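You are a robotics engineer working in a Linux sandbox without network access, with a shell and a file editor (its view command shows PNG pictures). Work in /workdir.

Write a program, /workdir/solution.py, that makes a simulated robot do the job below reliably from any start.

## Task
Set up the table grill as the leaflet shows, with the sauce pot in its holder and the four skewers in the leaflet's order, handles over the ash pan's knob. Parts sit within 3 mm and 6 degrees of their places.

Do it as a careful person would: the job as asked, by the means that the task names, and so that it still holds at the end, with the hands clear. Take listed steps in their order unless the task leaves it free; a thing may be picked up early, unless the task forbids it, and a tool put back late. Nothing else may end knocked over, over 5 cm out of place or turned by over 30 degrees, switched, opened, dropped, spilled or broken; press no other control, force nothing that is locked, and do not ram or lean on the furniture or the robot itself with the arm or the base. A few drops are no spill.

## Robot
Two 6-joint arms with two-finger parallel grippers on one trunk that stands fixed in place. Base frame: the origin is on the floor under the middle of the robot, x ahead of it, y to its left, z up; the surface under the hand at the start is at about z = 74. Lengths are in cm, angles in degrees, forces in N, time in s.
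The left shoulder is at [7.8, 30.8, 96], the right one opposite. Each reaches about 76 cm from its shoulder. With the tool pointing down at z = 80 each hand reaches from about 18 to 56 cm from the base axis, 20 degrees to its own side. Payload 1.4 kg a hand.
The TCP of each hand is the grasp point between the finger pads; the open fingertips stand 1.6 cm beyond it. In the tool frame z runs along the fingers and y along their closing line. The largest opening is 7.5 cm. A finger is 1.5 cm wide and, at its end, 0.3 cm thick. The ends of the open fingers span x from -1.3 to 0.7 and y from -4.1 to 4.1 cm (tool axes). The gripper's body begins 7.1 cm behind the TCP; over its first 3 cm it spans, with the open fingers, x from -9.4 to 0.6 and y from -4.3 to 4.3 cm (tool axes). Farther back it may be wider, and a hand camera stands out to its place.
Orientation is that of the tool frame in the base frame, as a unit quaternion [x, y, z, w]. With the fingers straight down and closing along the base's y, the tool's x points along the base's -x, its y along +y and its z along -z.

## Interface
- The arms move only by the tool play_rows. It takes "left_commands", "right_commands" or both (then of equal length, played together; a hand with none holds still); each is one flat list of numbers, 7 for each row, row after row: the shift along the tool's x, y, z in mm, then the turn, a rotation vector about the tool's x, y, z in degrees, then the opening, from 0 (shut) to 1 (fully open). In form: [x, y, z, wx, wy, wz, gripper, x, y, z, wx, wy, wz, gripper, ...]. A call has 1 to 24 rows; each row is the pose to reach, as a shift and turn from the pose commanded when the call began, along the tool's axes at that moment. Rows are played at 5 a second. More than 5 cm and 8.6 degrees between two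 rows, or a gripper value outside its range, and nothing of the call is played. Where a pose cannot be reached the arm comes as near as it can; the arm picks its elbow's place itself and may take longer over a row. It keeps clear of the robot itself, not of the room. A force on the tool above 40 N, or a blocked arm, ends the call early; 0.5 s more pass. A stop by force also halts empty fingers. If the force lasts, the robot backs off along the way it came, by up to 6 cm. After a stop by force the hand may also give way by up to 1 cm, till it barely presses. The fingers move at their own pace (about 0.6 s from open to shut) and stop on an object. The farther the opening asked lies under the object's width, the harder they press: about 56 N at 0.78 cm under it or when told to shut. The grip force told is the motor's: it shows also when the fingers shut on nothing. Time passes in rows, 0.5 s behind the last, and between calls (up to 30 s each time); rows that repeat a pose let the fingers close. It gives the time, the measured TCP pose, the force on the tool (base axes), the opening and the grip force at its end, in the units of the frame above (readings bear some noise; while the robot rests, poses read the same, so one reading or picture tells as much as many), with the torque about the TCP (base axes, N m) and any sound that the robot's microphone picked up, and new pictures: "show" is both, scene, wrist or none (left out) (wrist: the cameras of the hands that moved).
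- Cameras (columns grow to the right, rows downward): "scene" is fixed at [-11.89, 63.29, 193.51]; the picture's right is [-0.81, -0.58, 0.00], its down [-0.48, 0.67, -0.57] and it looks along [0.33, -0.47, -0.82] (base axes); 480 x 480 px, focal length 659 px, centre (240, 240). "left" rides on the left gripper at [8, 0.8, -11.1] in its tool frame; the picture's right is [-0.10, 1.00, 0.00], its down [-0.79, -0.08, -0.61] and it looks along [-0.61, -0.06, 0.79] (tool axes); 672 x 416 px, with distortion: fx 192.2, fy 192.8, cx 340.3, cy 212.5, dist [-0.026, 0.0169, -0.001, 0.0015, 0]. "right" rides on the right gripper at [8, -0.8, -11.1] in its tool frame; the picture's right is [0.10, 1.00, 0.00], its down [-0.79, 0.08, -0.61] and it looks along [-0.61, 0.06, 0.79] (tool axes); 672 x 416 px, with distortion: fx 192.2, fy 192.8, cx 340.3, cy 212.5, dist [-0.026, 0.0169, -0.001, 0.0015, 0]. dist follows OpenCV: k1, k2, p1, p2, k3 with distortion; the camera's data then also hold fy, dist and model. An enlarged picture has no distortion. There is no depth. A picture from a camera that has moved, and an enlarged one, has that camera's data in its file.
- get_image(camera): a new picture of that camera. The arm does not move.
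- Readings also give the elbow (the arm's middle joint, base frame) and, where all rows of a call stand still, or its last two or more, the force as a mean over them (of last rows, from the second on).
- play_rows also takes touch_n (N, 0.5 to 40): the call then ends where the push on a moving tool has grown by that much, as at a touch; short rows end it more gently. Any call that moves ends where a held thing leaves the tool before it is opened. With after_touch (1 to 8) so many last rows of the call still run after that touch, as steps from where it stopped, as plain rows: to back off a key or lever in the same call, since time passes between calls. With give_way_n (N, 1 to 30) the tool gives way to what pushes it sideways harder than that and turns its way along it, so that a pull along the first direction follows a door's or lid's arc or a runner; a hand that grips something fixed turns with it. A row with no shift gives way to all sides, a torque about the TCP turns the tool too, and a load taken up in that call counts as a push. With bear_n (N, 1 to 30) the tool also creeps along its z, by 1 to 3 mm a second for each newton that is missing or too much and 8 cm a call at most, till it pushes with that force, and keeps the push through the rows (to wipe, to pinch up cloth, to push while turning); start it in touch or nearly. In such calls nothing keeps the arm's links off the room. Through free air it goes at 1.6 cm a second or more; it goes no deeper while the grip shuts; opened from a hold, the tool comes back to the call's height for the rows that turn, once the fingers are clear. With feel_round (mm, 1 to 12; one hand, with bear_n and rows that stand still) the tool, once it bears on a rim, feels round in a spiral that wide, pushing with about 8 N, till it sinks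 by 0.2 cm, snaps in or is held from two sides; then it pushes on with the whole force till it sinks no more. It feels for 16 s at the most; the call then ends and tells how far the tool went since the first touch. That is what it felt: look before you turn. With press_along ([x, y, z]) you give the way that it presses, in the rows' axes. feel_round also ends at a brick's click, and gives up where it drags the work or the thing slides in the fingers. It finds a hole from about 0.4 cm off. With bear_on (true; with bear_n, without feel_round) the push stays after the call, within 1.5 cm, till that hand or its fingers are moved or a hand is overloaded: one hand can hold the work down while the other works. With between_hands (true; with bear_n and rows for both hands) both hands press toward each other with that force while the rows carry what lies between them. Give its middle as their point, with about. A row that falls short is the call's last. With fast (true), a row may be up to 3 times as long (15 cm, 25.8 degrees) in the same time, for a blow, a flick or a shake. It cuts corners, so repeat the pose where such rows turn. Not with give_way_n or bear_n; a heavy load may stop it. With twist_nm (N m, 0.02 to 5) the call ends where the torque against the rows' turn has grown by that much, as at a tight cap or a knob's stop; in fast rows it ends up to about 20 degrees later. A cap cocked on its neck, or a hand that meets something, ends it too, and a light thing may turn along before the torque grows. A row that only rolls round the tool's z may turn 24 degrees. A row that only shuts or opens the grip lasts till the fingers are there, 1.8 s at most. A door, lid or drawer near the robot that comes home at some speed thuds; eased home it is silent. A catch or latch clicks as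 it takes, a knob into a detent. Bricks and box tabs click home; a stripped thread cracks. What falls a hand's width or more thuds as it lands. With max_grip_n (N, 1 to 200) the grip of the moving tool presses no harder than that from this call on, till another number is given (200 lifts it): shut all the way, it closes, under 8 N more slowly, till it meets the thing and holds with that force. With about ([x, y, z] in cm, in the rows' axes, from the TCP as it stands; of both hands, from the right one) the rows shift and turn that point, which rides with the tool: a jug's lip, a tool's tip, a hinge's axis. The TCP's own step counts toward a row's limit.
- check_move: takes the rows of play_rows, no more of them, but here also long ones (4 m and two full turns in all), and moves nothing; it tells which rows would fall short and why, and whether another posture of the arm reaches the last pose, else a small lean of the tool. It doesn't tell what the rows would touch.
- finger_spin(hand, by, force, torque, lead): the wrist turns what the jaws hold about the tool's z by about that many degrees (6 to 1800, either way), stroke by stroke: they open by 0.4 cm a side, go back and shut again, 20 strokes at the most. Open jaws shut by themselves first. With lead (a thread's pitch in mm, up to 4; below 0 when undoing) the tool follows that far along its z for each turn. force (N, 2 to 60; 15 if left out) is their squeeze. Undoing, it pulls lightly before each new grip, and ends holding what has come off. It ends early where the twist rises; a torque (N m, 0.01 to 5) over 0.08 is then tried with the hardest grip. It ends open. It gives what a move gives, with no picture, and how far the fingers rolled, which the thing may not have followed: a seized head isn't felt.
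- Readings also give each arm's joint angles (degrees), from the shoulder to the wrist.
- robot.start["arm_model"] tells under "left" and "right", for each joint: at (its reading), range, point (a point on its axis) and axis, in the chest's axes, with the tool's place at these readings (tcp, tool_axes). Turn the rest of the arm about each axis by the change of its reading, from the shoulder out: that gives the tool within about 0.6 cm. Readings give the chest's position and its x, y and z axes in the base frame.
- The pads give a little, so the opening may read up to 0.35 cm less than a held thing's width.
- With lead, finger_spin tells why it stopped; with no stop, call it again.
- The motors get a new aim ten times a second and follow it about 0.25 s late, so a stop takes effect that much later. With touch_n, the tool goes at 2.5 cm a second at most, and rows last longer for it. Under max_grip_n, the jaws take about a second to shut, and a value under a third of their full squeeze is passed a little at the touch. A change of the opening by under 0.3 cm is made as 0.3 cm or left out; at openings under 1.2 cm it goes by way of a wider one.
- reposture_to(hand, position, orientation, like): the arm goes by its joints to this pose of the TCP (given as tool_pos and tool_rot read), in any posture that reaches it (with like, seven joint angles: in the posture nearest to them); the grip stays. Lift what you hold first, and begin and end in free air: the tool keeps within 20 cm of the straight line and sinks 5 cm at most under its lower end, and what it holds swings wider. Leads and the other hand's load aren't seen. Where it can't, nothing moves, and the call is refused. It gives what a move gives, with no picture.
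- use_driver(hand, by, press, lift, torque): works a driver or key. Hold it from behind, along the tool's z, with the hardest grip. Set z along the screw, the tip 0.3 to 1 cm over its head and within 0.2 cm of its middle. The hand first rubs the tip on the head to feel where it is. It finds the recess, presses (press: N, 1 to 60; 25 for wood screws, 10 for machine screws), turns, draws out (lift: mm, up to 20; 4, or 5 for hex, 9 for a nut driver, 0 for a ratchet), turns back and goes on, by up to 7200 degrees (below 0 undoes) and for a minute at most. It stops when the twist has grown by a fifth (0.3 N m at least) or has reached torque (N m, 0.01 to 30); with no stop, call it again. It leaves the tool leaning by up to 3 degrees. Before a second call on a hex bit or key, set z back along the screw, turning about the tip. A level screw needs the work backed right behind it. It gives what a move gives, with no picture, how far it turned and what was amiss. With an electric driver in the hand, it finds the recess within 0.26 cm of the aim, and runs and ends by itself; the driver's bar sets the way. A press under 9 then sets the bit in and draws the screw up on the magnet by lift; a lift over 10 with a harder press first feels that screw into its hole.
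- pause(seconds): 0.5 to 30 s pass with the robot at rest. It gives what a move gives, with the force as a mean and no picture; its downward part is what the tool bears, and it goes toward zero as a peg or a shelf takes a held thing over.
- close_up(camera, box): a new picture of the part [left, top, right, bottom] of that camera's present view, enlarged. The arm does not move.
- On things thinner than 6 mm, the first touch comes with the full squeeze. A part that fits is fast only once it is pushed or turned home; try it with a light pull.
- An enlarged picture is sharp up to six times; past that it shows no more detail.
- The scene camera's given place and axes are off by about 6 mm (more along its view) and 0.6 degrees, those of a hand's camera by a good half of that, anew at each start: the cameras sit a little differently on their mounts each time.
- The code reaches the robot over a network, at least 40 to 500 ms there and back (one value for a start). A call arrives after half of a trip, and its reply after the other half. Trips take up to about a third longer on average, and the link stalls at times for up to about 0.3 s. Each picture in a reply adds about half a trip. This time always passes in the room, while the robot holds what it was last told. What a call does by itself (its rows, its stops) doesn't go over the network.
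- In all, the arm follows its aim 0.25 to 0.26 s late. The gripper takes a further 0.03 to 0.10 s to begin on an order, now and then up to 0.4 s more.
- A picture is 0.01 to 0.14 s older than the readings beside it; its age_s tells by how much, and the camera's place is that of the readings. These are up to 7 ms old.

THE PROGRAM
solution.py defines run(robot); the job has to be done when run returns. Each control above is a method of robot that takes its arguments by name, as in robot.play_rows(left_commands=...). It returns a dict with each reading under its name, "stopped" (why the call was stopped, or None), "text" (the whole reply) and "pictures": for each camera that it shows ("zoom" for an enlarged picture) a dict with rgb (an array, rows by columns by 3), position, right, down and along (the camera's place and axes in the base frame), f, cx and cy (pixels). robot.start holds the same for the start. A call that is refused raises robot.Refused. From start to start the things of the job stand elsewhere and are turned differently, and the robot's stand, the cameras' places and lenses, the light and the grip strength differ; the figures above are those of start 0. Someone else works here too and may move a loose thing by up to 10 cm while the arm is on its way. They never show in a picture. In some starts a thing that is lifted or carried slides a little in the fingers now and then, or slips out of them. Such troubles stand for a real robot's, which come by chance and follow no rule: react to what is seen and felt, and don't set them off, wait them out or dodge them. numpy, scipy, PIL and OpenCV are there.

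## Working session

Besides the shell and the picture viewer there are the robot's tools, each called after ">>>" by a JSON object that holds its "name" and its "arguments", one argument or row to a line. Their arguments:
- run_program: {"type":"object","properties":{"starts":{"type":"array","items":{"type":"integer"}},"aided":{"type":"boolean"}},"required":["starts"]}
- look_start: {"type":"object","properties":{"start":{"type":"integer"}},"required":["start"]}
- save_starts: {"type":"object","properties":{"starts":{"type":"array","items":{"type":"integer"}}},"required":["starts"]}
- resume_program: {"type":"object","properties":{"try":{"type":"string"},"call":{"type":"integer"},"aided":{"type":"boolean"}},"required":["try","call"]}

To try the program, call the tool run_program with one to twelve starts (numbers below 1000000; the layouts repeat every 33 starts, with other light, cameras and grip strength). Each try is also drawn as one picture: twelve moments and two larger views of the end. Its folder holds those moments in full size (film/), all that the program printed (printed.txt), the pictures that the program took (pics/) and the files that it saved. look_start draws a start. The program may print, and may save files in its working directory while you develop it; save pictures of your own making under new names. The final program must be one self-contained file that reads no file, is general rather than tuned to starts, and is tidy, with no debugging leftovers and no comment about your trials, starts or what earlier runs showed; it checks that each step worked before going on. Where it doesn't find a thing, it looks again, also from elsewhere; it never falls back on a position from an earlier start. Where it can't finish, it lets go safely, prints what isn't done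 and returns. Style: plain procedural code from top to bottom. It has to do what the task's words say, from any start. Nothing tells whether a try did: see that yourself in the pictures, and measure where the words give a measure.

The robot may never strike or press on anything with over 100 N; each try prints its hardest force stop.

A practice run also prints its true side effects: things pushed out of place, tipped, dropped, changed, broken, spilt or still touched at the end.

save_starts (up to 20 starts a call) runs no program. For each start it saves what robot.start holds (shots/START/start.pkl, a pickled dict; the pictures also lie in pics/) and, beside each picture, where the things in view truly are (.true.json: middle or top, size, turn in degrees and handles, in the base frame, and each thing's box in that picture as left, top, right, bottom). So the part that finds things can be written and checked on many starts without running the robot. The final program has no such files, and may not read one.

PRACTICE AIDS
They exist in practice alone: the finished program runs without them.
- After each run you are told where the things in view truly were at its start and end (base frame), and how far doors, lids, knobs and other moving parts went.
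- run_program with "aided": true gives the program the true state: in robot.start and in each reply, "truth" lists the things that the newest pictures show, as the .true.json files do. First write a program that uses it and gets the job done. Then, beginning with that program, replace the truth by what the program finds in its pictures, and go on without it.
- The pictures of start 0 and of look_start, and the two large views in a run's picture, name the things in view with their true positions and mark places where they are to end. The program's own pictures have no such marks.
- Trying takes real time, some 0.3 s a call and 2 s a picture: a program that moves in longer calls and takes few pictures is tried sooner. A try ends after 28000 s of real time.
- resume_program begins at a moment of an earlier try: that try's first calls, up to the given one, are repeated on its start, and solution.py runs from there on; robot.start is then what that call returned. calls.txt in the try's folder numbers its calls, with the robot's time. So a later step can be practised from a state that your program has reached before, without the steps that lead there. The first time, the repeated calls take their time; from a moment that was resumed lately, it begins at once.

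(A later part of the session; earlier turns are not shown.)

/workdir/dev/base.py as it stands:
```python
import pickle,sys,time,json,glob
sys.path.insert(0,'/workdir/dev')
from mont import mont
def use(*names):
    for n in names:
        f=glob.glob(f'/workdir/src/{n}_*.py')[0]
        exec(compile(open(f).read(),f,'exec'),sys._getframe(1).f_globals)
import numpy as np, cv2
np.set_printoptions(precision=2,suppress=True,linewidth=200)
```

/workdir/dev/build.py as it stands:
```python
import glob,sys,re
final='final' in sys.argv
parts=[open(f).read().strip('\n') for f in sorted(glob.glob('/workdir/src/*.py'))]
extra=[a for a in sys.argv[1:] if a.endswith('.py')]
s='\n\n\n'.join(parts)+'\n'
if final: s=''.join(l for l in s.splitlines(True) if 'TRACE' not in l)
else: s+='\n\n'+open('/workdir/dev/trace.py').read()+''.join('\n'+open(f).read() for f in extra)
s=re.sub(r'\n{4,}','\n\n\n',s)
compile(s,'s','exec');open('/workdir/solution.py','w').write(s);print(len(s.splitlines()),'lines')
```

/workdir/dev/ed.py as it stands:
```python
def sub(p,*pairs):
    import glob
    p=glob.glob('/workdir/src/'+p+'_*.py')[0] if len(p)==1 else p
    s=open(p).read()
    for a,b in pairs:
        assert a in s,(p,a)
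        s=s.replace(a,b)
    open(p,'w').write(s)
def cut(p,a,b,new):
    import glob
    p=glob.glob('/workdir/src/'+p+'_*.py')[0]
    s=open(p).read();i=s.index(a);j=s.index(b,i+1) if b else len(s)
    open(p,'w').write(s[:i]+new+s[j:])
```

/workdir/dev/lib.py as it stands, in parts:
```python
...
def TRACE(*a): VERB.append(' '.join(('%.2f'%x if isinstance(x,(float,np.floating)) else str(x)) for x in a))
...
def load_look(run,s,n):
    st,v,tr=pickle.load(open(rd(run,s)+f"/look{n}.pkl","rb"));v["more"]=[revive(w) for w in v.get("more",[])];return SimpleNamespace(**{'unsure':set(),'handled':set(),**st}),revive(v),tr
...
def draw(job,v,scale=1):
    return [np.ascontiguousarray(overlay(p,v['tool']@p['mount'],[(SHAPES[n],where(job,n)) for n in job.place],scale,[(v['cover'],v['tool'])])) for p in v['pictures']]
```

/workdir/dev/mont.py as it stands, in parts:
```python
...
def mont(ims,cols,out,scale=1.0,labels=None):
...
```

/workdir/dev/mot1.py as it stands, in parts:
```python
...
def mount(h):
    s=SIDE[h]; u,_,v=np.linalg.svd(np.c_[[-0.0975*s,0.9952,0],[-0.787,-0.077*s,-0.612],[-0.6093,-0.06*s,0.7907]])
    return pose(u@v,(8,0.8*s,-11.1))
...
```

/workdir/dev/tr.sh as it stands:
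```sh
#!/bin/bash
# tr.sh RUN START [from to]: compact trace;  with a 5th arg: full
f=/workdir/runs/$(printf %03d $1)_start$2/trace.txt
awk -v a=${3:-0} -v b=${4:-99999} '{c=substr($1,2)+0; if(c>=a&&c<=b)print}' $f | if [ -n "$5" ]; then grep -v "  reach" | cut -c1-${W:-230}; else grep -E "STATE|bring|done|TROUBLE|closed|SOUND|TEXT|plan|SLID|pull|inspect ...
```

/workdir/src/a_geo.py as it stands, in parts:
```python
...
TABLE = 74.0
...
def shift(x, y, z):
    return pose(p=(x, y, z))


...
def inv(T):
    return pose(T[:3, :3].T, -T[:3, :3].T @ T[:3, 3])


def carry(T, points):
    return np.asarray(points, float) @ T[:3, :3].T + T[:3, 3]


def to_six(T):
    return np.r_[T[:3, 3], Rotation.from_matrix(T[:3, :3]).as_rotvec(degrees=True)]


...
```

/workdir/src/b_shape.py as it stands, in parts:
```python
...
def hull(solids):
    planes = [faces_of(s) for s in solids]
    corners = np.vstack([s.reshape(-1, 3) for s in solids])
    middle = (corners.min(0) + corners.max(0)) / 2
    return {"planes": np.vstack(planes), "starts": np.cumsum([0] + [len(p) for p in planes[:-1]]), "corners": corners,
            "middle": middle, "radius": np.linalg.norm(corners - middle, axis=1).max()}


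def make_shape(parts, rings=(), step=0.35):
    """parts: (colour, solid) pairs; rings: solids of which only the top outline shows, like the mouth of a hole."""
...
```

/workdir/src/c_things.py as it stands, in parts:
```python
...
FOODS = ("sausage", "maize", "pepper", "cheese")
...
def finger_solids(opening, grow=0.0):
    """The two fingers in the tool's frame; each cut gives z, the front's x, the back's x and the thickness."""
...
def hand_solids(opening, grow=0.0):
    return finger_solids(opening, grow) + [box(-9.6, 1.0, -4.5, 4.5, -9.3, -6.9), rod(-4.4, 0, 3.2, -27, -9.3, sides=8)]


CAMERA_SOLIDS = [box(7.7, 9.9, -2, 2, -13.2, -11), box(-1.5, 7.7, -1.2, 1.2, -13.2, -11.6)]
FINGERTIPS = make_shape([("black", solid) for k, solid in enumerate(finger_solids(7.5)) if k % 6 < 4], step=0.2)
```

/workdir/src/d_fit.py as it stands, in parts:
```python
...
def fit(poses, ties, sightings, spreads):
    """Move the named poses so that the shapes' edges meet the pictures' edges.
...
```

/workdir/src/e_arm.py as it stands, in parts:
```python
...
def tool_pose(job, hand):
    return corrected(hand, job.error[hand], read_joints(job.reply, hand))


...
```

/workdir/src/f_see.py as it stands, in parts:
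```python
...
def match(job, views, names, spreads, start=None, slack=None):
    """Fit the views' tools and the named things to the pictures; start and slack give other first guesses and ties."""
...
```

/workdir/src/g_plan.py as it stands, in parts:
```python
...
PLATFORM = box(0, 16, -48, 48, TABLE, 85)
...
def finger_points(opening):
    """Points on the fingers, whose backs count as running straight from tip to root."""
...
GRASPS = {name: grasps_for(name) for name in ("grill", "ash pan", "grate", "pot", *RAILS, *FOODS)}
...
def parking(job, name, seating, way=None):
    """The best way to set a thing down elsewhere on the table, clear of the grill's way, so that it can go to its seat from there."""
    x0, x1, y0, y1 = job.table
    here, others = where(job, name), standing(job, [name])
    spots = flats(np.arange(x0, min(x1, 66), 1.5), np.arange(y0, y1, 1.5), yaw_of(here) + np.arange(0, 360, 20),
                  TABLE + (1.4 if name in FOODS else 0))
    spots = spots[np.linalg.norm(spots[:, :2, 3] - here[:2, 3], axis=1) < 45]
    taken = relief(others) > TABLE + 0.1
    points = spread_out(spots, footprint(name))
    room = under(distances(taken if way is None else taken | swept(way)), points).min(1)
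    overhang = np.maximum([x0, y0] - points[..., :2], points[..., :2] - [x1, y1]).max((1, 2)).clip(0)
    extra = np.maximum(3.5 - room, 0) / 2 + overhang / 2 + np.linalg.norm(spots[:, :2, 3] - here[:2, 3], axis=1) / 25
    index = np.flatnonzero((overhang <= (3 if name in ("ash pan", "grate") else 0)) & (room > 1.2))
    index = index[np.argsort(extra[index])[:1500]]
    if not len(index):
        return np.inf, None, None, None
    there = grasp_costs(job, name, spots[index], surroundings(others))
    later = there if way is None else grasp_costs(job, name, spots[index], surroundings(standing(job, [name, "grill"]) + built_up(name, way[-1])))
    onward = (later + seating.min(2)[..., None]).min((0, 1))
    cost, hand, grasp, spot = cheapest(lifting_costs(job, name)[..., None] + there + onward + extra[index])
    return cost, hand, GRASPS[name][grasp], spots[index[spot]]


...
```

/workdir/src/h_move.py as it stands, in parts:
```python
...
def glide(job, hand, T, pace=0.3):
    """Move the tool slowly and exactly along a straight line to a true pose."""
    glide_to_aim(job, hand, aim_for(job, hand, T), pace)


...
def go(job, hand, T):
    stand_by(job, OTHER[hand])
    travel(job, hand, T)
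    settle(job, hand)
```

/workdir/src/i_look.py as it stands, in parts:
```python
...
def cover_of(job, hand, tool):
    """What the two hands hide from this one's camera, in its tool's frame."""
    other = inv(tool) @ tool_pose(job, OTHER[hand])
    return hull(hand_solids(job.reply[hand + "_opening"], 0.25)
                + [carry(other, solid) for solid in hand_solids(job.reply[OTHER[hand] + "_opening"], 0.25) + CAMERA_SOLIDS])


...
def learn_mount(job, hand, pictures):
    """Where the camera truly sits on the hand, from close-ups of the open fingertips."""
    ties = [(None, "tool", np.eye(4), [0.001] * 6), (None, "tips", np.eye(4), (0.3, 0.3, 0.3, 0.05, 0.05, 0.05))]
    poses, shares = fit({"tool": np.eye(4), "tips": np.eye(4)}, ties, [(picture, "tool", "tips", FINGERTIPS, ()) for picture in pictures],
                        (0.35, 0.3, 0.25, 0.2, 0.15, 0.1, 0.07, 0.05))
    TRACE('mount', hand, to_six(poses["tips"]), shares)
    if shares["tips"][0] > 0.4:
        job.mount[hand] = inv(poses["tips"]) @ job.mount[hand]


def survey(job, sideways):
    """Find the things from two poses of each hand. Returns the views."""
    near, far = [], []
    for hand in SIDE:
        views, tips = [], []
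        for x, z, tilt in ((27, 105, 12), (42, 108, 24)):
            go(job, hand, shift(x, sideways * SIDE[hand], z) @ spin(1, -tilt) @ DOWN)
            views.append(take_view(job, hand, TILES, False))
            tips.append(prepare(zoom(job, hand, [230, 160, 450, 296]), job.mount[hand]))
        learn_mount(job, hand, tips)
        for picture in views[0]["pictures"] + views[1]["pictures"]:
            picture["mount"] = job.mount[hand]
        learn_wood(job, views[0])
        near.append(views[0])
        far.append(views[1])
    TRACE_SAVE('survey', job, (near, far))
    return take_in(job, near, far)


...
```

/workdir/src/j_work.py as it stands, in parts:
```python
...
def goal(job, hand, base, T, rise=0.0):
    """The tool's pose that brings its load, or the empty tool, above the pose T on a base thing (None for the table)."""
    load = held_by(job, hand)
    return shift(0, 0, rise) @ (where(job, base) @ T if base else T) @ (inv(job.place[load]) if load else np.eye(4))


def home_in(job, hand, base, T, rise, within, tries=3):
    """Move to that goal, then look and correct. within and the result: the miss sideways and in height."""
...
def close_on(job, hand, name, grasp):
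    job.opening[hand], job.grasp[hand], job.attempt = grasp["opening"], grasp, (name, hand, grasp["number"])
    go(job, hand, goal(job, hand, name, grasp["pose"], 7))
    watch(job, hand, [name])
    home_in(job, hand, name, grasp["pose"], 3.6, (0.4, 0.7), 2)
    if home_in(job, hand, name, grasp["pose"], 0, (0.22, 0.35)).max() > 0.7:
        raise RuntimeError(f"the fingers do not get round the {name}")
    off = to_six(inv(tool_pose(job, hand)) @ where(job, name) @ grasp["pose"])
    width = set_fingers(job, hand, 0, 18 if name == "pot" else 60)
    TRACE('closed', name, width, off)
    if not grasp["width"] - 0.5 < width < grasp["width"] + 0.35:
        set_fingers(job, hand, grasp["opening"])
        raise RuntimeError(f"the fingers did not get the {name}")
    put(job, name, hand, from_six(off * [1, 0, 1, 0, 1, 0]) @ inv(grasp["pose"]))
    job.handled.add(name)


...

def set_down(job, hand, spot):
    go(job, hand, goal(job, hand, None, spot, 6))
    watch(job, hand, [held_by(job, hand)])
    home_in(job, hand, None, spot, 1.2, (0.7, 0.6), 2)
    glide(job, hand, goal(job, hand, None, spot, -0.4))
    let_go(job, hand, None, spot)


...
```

```bash
cd /workdir/dev && cat > /tmp/e.py <<'E'
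from ed import *
sub('c',('''FINGERTIPS = make_shape([("black", solid) for k, solid in enumerate(finger_solids(7.5)) if k % 6 < 4], step=0.2)
''','''

def fingertips_shape():
    """The ends of the open fingers; black as they are, only their outline shows."""
    shape = make_shape([("black", solid) for k, solid in enumerate(finger_solids(7.5)) if k % 6 < 4], step=0.2)
    ends = shape["points"][:, 2] > -3.9
    return {**shape, **{key: shape[key][ends] for key in ("points", "runs", "lengths", "n1", "n2")}, "sharp": np.zeros(ends.sum(), bool)}
'''))
cut('i','''    ties = [(None, "tool", np.eye(4), [0.001] * 6), (None, "tips"''','''def survey(''','''    ties = [(None, "tool", np.eye(4), [0.001] * 6), (None, "tips", np.eye(4), (0.4, 0.4, 0.4, 0.05, 0.05, 0.05))]
    shape = fingertips_shape()
    sightings = [(picture, "tool", "tips", shape, ()) for picture in pictures]
    trials = [fit({"tool": np.eye(4), "tips": shift(*guess)}, ties, sightings, (0.3, 0.25, 0.2, 0.15, 0.1, 0.07, 0.05, 0.05))
              for guess in itertools.product((-0.9, -0.3, 0.3, 0.9), (-0.5, 0, 0.5), (-0.7, 0, 0.7))]
    poses, shares = max(trials, key=lambda trial: trial[1]["tips"][0])
    TRACE('mount', hand, to_six(poses["tips"]), shares)
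    if shares["tips"][0] > 0.5:
        job.mount[hand] = inv(poses["tips"]) @ job.mount[hand]


''')
sub('i',('''    """What the two hands hide from this one's camera, in its tool's frame."""''','''    """What the two hands and the robot's platform hide from this hand's camera, in its tool's frame."""'''),
('''    return hull(hand_solids(job.reply[hand + "_opening"], 0.25)
''','''    return hull(hand_solids(job.reply[hand + "_opening"], 0.25) + [carry(inv(tool), PLATFORM)]
'''))
sub('j',('''    glide(job, hand, goal(job, hand, None, spot, -0.4))
    let_go''','''    for depth in (0.5, 1.1, 1.7):
        glide(job, hand, goal(job, hand, None, spot, -depth))
        TRACE('  down', depth, tool_pose(job, hand)[2, 3] - goal(job, hand, None, spot)[2, 3])
        if tool_pose(job, hand)[2, 3] > goal(job, hand, None, spot, 0.3 - depth)[2, 3]:
            break
    let_go'''),
('''def set_down(job, hand, spot):
''','''def set_down(job, hand, spot):
    """Lower the load onto a spot of the table till the table holds the hand back, and let it go."""
'''))
sub('g',('''    extra = np.maximum(3.5 - room, 0) / 2 + overhang / 2 +''','''    brink = np.maximum(x0 + 6 - points[..., 0].min(1), 0) * (name == "pot" or name in FOODS)
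    extra = np.maximum(3.5 - room, 0) / 2 + overhang / 2 + brink / 3 +'''))
E
./py /tmp/e.py; sed -n '/^def learn_mount/,/^def survey/p' ../src/i_look.py; sed -n '110,130p' ../src/c_things.py; ./tr.sh 32 111 | awk '/STATE sausage/{f=1} f' | head -50
```

```text
def learn_mount(job, hand, pictures):
    """Where the camera truly sits on the hand, from close-ups of the open fingertips."""
    ties = [(None, "tool", np.eye(4), [0.001] * 6), (None, "tips", np.eye(4), (0.4, 0.4, 0.4, 0.05, 0.05, 0.05))]
    shape = fingertips_shape()
    sightings = [(picture, "tool", "tips", shape, ()) for picture in pictures]
    trials = [fit({"tool": np.eye(4), "tips": shift(*guess)}, ties, sightings, (0.3, 0.25, 0.2, 0.15, 0.1, 0.07, 0.05, 0.05))
              for guess in itertools.product((-0.9, -0.3, 0.3, 0.9), (-0.5, 0, 0.5), (-0.7, 0, 0.7))]
    poses, shares = max(trials, key=lambda trial: trial[1]["tips"][0])
    TRACE('mount', hand, to_six(poses["tips"]), shares)
    if shares["tips"][0] > 0.5:
        job.mount[hand] = inv(poses["tips"]) @ job.mount[hand]


def survey(job, sideways):
                  (front + grow, s * (inner + thick + 2 * grow), z)] for z, front, back, thick in cuts]
        solids += [np.array(rings[i:i + 2]) for i in range(len(cuts) - 1)]
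    return solids


def hand_solids(opening, grow=0.0):
    return finger_solids(opening, grow) + [box(-9.6, 1.0, -4.5, 4.5, -9.3, -6.9), rod(-4.4, 0, 3.2, -27, -9.3, sides=8)]


CAMERA_SOLIDS = [box(7.7, 9.9, -2, 2, -13.2, -11), box(-1.5, 7.7, -1.2, 1.2, -13.2, -11.6)]


def fingertips_shape():
    """The ends of the open fingers; black as they are, only their outline shows."""
    shape = make_shape([("black", solid) for k, solid in enumerate(finger_solids(7.5)) if k % 6 < 4], step=0.2)
    ends = shape["points"][:, 2] > -3.9
    return {**shape, **{key: shape[key][ends] for key in ("points", "runs", "lengths", "n1", "n2")}, "sharp": np.zeros(ends.sum(), bool)}
[645 1408 1712] STATE sausage
[654 1430 1730] inspected ash p [-0.23 -0.    0.01  0.04] grate [0.01 0.04 0.1  0.15] first [-0.08  0.03  0.08  0.56] secon [-0.08  0.03  0.01  0.33] pot [-0.04  0.06  0.
[654 1430 1730] STATE sausage
[654 1430 1730] bring sausage 0.40 right 23 True
[668 1467 1758] closed sausage 1.48 [-0.02 -0.01  0.06  0.11 -0.05 -0.17]
[671 1474 1769] TEXT ['stopped in row 10 (right hand): the held thing left the tool; the commanded pose is now the measured one']
[671 1477 1769] TROUBLE the right arm was stopped: stopped in row 10 (right hand): the held thing left the tool; the commanded pose is now the measured one
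[673 1484 1773] STATE sausage
[678 1491 1782] STATE sausage
[678 1491 1783] bring sausage inf left 0 True
[678 1491 1784] plan 1 [ 47.12  -0.19  74.     0.     0.   -70.96] []
[678 1491 1784] TROUBLE the sausage cannot be brought to its place
[678 1491 1784] STATE sausage
[683 1502 1795] STATE sausage
[683 1502 1795] bring sausage 1.14 right 24 True
[697 1531 1822] closed sausage 1.48 [ 0.09 -0.1   0.14  0.51 -0.49  0.27]
[706 1549 1847]   SLID sausage [0.4  0.63 0.29 0.25] [ 0.28  0.02 -0.59  0.02  2.01  0.16]
[729 1594 1900] done sausage [-0.1   0.07  0.16  0.92]
[729 1594 1900] STATE sausage
[755 1653 1954] closed sausage 1.48 [-0.02  0.07 -0.04  0.01 -0.12  0.02]
[784 1716 2044] done sausage [-0.13  0.16  0.02  0.2 ]
[784 1716 2044] STATE sausage
[784 1716 2044] STATE maize
[784 1716 2044] bring maize 0.34 right 23 True
[797 1754 2074] TEXT ['stopped in row 11 (right hand): the force on the tool passed its limit at 40 N (the readings are from after the stop); the commanded pose is now th
[797 1758 2074] TROUBLE the right arm was stopped: stopped in row 11 (right hand): the force on the tool passed its limit at 40 N (the readings are from after the stop); 
[799 1764 2078] STATE maize
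[799 1764 2079] bring maize 0.69 right 26 True
[822 1814 2124] closed maize 1.47 [ 0.23  0.24  0.28 -0.44  0.47  0.66]
[852 1880 2203] done maize [0.08 0.03 0.23 0.13]
[852 1880 2203] STATE maize
[866 1903 2226] closed maize 1.48 [-0.08  0.   -0.06 -0.25 -0.16 -0.1 ]
[890 1958 2302] done maize [0.01 0.2  0.07 1.81]
[890 1958 2302] STATE maize
[890 1958 2302] STATE pepper
[890 1958 2302] bring pepper 0.34 right 22 True
[895 1970 2311] TROUBLE the pepper is not seen where it was
[897 1978 2316] STATE pepper
[897 1978 2316] bring pepper 0.69 right 25 True
[908 1999 2335] closed pepper 1.48 [-0.13 -0.02  0.07 -0.03 -0.1  -0.04]
[938 2065 2421] done pepper [-0.01  0.   -0.01  0.43]
[938 2065 2421] STATE pepper
[938 2065 2421] STATE cheese
[938 2065 2421] bring cheese 0.34 right 23 True
[949 2089 2441] closed cheese 1.48 [-0.09 -0.03 -0.02  0.12 -0.27  0.04]
[975 2142 2503] done cheese [ 0.04 -0.02  0.05  0.5 ]
[975 2142 2503] STATE cheese
[975 2142 2503] STATE None
[984 2164 2522] inspected ash p [-0.23 -0.   -0.02  0.12] grate [-0.01  0.04  0.12  0.07] first [0.01 0.02 0.08 0.47] secon [0.03 0.03 0.04 0.37] pot [-0.08  0.08  0.18  
[984 2164 2522] STATE None
```

```bash
cd /workdir/dev && W=220 ./tr.sh 32 111 784 822 f; grep "reach" ../runs/032_start111/trace.txt | awk '{c=substr($1,2)+0; if(c>=784&&c<=822)print}'; W=250 ./tr.sh 32 111 729 784 f; ./tr.sh 32 111 0 645 | grep -v STATE
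```

```text
[784 1716 2044]   blade sausage 0.67 0.38 [367.34 395.67]
[784 1716 2044] look 134 lr corr 0.02 0.2 *grill 0.75/4499 *sausa 0.73/2061  | sausage true [-7.29 -3.31 11.7 ] err [-0.03  0.01  0.12] yaw -0.8 tilt 0 est 0.1
[784 1716 2044] done sausage [-0.13  0.16  0.02  0.2 ]
[784 1716 2044] STATE sausage
[784 1716 2044] STATE maize
[784 1716 2044] bring maize 0.34 right 23 True
[793 1748 2066]   register 0 0.79 [ 0.51  0.27 -0.35 -1.1   1.56  0.23]
[793 1748 2066] look 135 r corr 0.51 2.1 *maize 0.62/1248 
[796 1754 2071] look 136 r corr 0.12 0.2 *maize 0.62/1606 
[796 1754 2071] home maize None 3.60 [0.19 0.09]
[797 1754 2074] TEXT ['stopped in row 11 (right hand): the force on the tool passed its limit at 40 N (the readings are from after the stop); the commanded pose is now the measured one']
[797 1758 2074] TROUBLE the right arm was stopped: stopped in row 11 (right hand): the force on the tool passed its limit at 40 N (the readings are from after the stop); the commanded pose is now the measured one
[799 1764 2078] STATE maize
[799 1764 2079] bring maize 0.69 right 26 True
[803 1771 2085]   register 0 0.76 [ 0.   -0.03  0.02  0.1   0.13  0.27]
[803 1771 2085] look 137 r corr 0.14 0.2 *maize 0.61/1599 
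[806 1777 2090] look 138 r corr 0.09 0.2 *maize 0.62/1422 
[806 1777 2090] home maize None 3.60 [0.12 0.01]
[811 1790 2101] look 139 r corr 0.02 0.4 *maize 0.64/1572 
[811 1790 2101] home maize None 0 [0.36 0.38]
[816 1801 2112] look 140 r corr 0.04 0.1 *maize 0.65/1566 
[816 1801 2112] home maize None 0 [0.3  0.38]
[821 1812 2122] look 141 r corr 0.03 0.1 *maize 0.65/1573 
[821 1812 2122] home maize None 0 [0.29 0.41]
[822 1814 2124] closed maize 1.47 [ 0.23  0.24  0.28 -0.44  0.47  0.66]
[794 1754 2070]   reach [0.19 0.03] [-0.18  0.02 -0.  ]
[804 1777 2088]   reach [0.07 0.03] [ 0.06 -0.02  0.02]
[807 1782 2094]   reach [0.36 0.43] [-0.3  -0.08  0.38]
[808 1786 2096]   reach [0.31 0.4 ] [-0.25 -0.11  0.36]
[809 1790 2099]   reach [0.34 0.38] [-0.25 -0.14  0.33]
[812 1794 2104]   reach [0.31 0.42] [-0.23 -0.12  0.36]
[813 1798 2107]   reach [0.33 0.38] [-0.26 -0.14  0.33]
[814 1801 2110]   reach [0.24 0.39] [-0.18 -0.13  0.35]
[817 1805 2115]   reach [0.31 0.34] [-0.27 -0.11  0.31]
[818 1809 2118]   reach [0.29 0.36] [-0.24 -0.12  0.31]
[819 1812 2120]   reach [0.27 0.38] [-0.21 -0.09  0.33]
[729 1594 1900]   blade sausage 0.37 0.64 [635.7  657.58]
[729 1594 1900] look 126 rl corr 0.06 0.1 *grill 0.79/6380 *sausa 0.62/2634  | sausage true [-7.23 -3.44 11.9 ] err [-0.02  0.04  0.07] yaw -88.2 tilt 90 est 0.5
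[729 1594 1900] done sausage [-0.1   0.07  0.16  0.92]
[729 1594 1900] STATE sausage
[739 1621 1923]   register 0 0.77 [ 0.13 -0.22  0.2   0.17 -0.14  0.01]
[739 1621 1923]   register 0 0.75 [-0.32  0.    0.44  0.43  0.75 -0.2 ]
[739 1621 1924]   blade sausage 0.26 0.74 [464.99 493.97]
[739 1621 1924] look 127 lr corr 0.50 0.9 *sausa 0.65/2690 
[743 1628 1931]   blade sausage 0.22 0.73 [439.59 466.37]
[743 1628 1931] look 128 lr corr 0.03 0.1 *sausa 0.64/2282 
[743 1628 1931] home sausage None 3.60 [0.14 0.13]
[748 1638 1941]   blade sausage 0.21 0.76 [241.8  311.86]
[748 1638 1941] look 129 lr corr 0.09 0.2 *sausa 0.68/2031 
[748 1638 1941] home sausage None 0 [0.31 0.11]
[754 1650 1952]   blade sausage 0.20 0.74 [322.26 340.11]
[754 1650 1952] look 130 lr corr 0.05 0.1 *sausa 0.65/2111 
[754 1650 1952] home sausage None 0 [0.07 0.04]
[755 1653 1954] closed sausage 1.48 [-0.02  0.07 -0.04  0.01 -0.12  0.02]
[764 1679 1996] look 131 lr corr 0.19 0.5 *grill 0.77/4847 *sausa 0.41/1702 peppe 0.46/418  | sausage true [-7.36 -3.5  12.5 ] err [ 0.29 -0.05  0.21] yaw -1.1 tilt 52 est 39.6
[764 1679 1996] home grill sausage 0.80 [0.2  0.13]
[769 1688 2008] look 132 lr corr 0.07 0.2 *grill 0.77/4886 *sausa 0.42/1675 peppe 0.45/404  | sausage true [-7.45 -3.47 12.3 ] err [ 0.37 -0.09  0.14] yaw -1.2 tilt 52 est 39.9
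[769 1688 2008] home grill sausage 0.80 [0.2  0.18]
[773 1693 2017] look 133 lr corr 0.06 0.1 *grill 0.78/4992 *sausa 0.41/1701 peppe 0.46/403  | sausage true [-7.61 -3.31 12.4 ] err [ 0.36 -0.08  0.13] yaw -0.7 tilt 52 est 39.9
[773 1693 2017] home grill sausage 0.80 [0.11 0.09]
[774 1698 2021]   ease [0.19 0.31] [0.14 0.07 0.25]
[775 1701 2025]   ease [0.15 0.13] [0.03 0.14 0.06]
[776 1704 2029]   ease [0.22 0.13] [ 0.11 -0.1   0.08]
[777 1706 2034]   ease [0.16 0.04] [ 0.1  -0.02  0.01]
[784 1716 2044]   blade sausage 0.67 0.38 [367.34 395.67]
[784 1716 2044] look 134 lr corr 0.02 0.2 *grill 0.75/4499 *sausa 0.73/2061  | sausage true [-7.29 -3.31 11.7 ] err [-0.03  0.01  0.12] yaw -0.8 tilt 0 est 0.1
[784 1716 2044] done sausage [-0.13  0.16  0.02  0.2 ]
[784 1716 2044] STATE sausage
[784 1716 2044] STATE maize
[784 1716 2044] bring maize 0.34 right 23 True
[25 56 181] plan 14 [ 47.01  -1.08  74.     0.     0.   -71.44] [('pot', 'left'), ('maize', 'right'), ('grate', 'left')]
[40 125 224] closed pot 4.73 [-0.    0.05  0.02  0.05  0.07 -0.01]
[73 208 300] closed maize 1.48 [ 0.07 -0.    0.28 -0.48  0.22  0.15]
[107 289 369] closed grate 0.78 [-0.1   0.08 -0.03 -0.03  0.   -0.05]
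[144 372 449] closed grill 0.39 [-0.01  0.12  0.01  0.01 -0.1  -0.08]
[206 506 600] closed grill 0.39 [ 0.05  0.12  0.15 -0.02  0.25 -0.06]
[225 544 646] done ash pan None
[225 544 649] plan 1 [ 47.06   0.    74.     0.     0.   -70.47] []
[225 544 649] bring ash pan 0.91 left 1 True
[239 582 676] closed ash pan 3.54 [-0.11 -0.07 -0.09  0.06 -0.41  0.08]
[248 600 699]   SLID ash pan [0.56 0.66 0.32 0.4 ] [ 0.03  0.09 -0.28 -0.38  0.81 -0.16]
[275 650 756] done ash pan [-0.06 -3.43  0.    0.04]
[296 702 805] done ash pan [0.04 0.03 0.   0.31]
[296 702 805] bring grate 1.07 left 9 True
[314 746 840] closed grate 0.78 [-0.02 -0.02 -0.06 -0.15 -0.1  -0.03]
[340 805 915]   SLID grate [0.49 0.56 0.3  0.43] [ 0.01  0.13  0.6  -0.64 -1.44 -0.11]
[377 868 994] done grate [0.05 0.03 0.1  0.12]
[377 868 994] bring first rail 0.80 left 14 True
[389 894 1014] closed first rail 0.28 [ 0.12 -0.04 -0.03 -0.29 -0.24  0.22]
[449 1016 1182] done first rail [0.07 0.32 0.06 3.13]
[467 1045 1212] closed first rail 0.28 [ 0.18 -0.03  0.21  0.35  0.24 -0.33]
[496 1098 1297] done first rail [-0.08  0.03  0.05  0.09]
[496 1098 1297] bring second rail 1.20 left 15 True
[508 1124 1318] closed second rail 0.28 [-0.12 -0.01 -0.01  0.06  0.25 -0.12]
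[557 1225 1484] done second rail [0.   0.22 0.03 8.54]
[572 1253 1512] closed second rail 0.29 [ 0.06 -0.01  0.14 -0.67  0.53  0.44]
[603 1314 1621] done second rail [-0.05  0.    0.06  0.08]
[603 1314 1621] bring pot 1.00 right 26 True
[618 1356 1651] closed pot 4.67 [ 0.01  0.09  0.08 -0.11 -0.09 -0.  ]
[627 1376 1675]   SLID pot [0.54 0.74 0.73 0.7 ] [  0.38   0.01   0.54  -0.06 -10.53   0.03]
[645 1408 1712] done pot [0.02 0.08 0.09 0.49]
```

```bash
cd /workdir/dev && cat > /tmp/e.py <<'E'
from ed import *
sub('j',('''    if home_in(job, hand, name, grasp["pose"], 0, (0.22, 0.35)).max() > 0.7:''','''    rise = max(TABLE + 0.6 - carry(goal(job, hand, name, grasp["pose"]), finger_points(grasp["opening"]))[:, 2].min(), 0)
    if home_in(job, hand, name, grasp["pose"], rise, (0.22, 0.35)).max() > 0.7:'''))
E
./py /tmp/e.py; cat > /tmp/a.py <<'E'
from lib import *
for n,z in (('maize',1.4),('ash pan',0),('grate',0),('pot',0)):
    print(n,np.array([z+carry(g['pose'],finger_points(g['opening']))[:,2].min() for g in GRASPS[n]]))
job,v,tr=load_look(32,99,5)
job.robot=None
v['cover']=cover_of(job,'left',v['tool'])
mont([d[::-1,::-1] for d in draw(job,v)],2,'/workdir/view/a.png',1,['a','b'])
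p=v['pictures'][1]
print(match(job,[v],['pot'],(0.3,0.2,0.1))[1])
E
./py /tmp/a.py; cd ..; python3 dev/build.py
```

```text
maize [-0.28  0.25 -0.28 -0.2   0.35 -0.2  -0.27  0.28 -0.27 -0.28  0.27 -0.28 -0.22  0.33 -0.22  0.42 -0.28  0.25 -0.28 -0.2   0.35 -0.2  -0.27  0.28 -0.27 -0.28  0.27 -0.28 -0.22  0.33 -0.22 -0.13  0.42
 -0.13 -0.28  0.25 -0.28 -0.2   0.35 -0.2  -0.27  0.28 -0.27 -0.28  0.27 -0.28 -0.22  0.33 -0.22 -0.28  0.25 -0.28 -0.2   0.35 -0.2  -0.27  0.28 -0.27 -0.28  0.27 -0.28 -0.22  0.33 -0.22 -0.13  0.42
 -0.13]
ash pan [0.85 0.95 0.88 0.87 0.93 0.85 0.95 0.88 0.87 0.93 0.35 0.28 0.27]
grate [0.75 0.85 0.78 0.77 0.83 0.92 0.75 0.85 0.78 0.77 0.83 0.92 0.75 0.85 0.78 0.77 0.83 0.92 0.75 0.85 0.78 0.77 0.83 0.92]
pot [1.85 1.77 1.8  1.9  1.85 1.77 1.8  1.9  1.85 1.77 1.8  1.9  1.85 1.77 1.8  1.9  1.85 1.77 1.8  1.9  1.85 1.77 1.8  1.9  1.85 1.77 1.8  1.9  1.85 1.77 1.8  1.9  1.85 1.77 1.8  1.9  1.85 1.77 1.8
 1.9  1.85 1.77 1.8  1.9  1.85 1.77 1.8  1.9 ]
{'pot': (np.float64(0.6783177870169043), np.float64(506.303447033687))}
2366 lines
```

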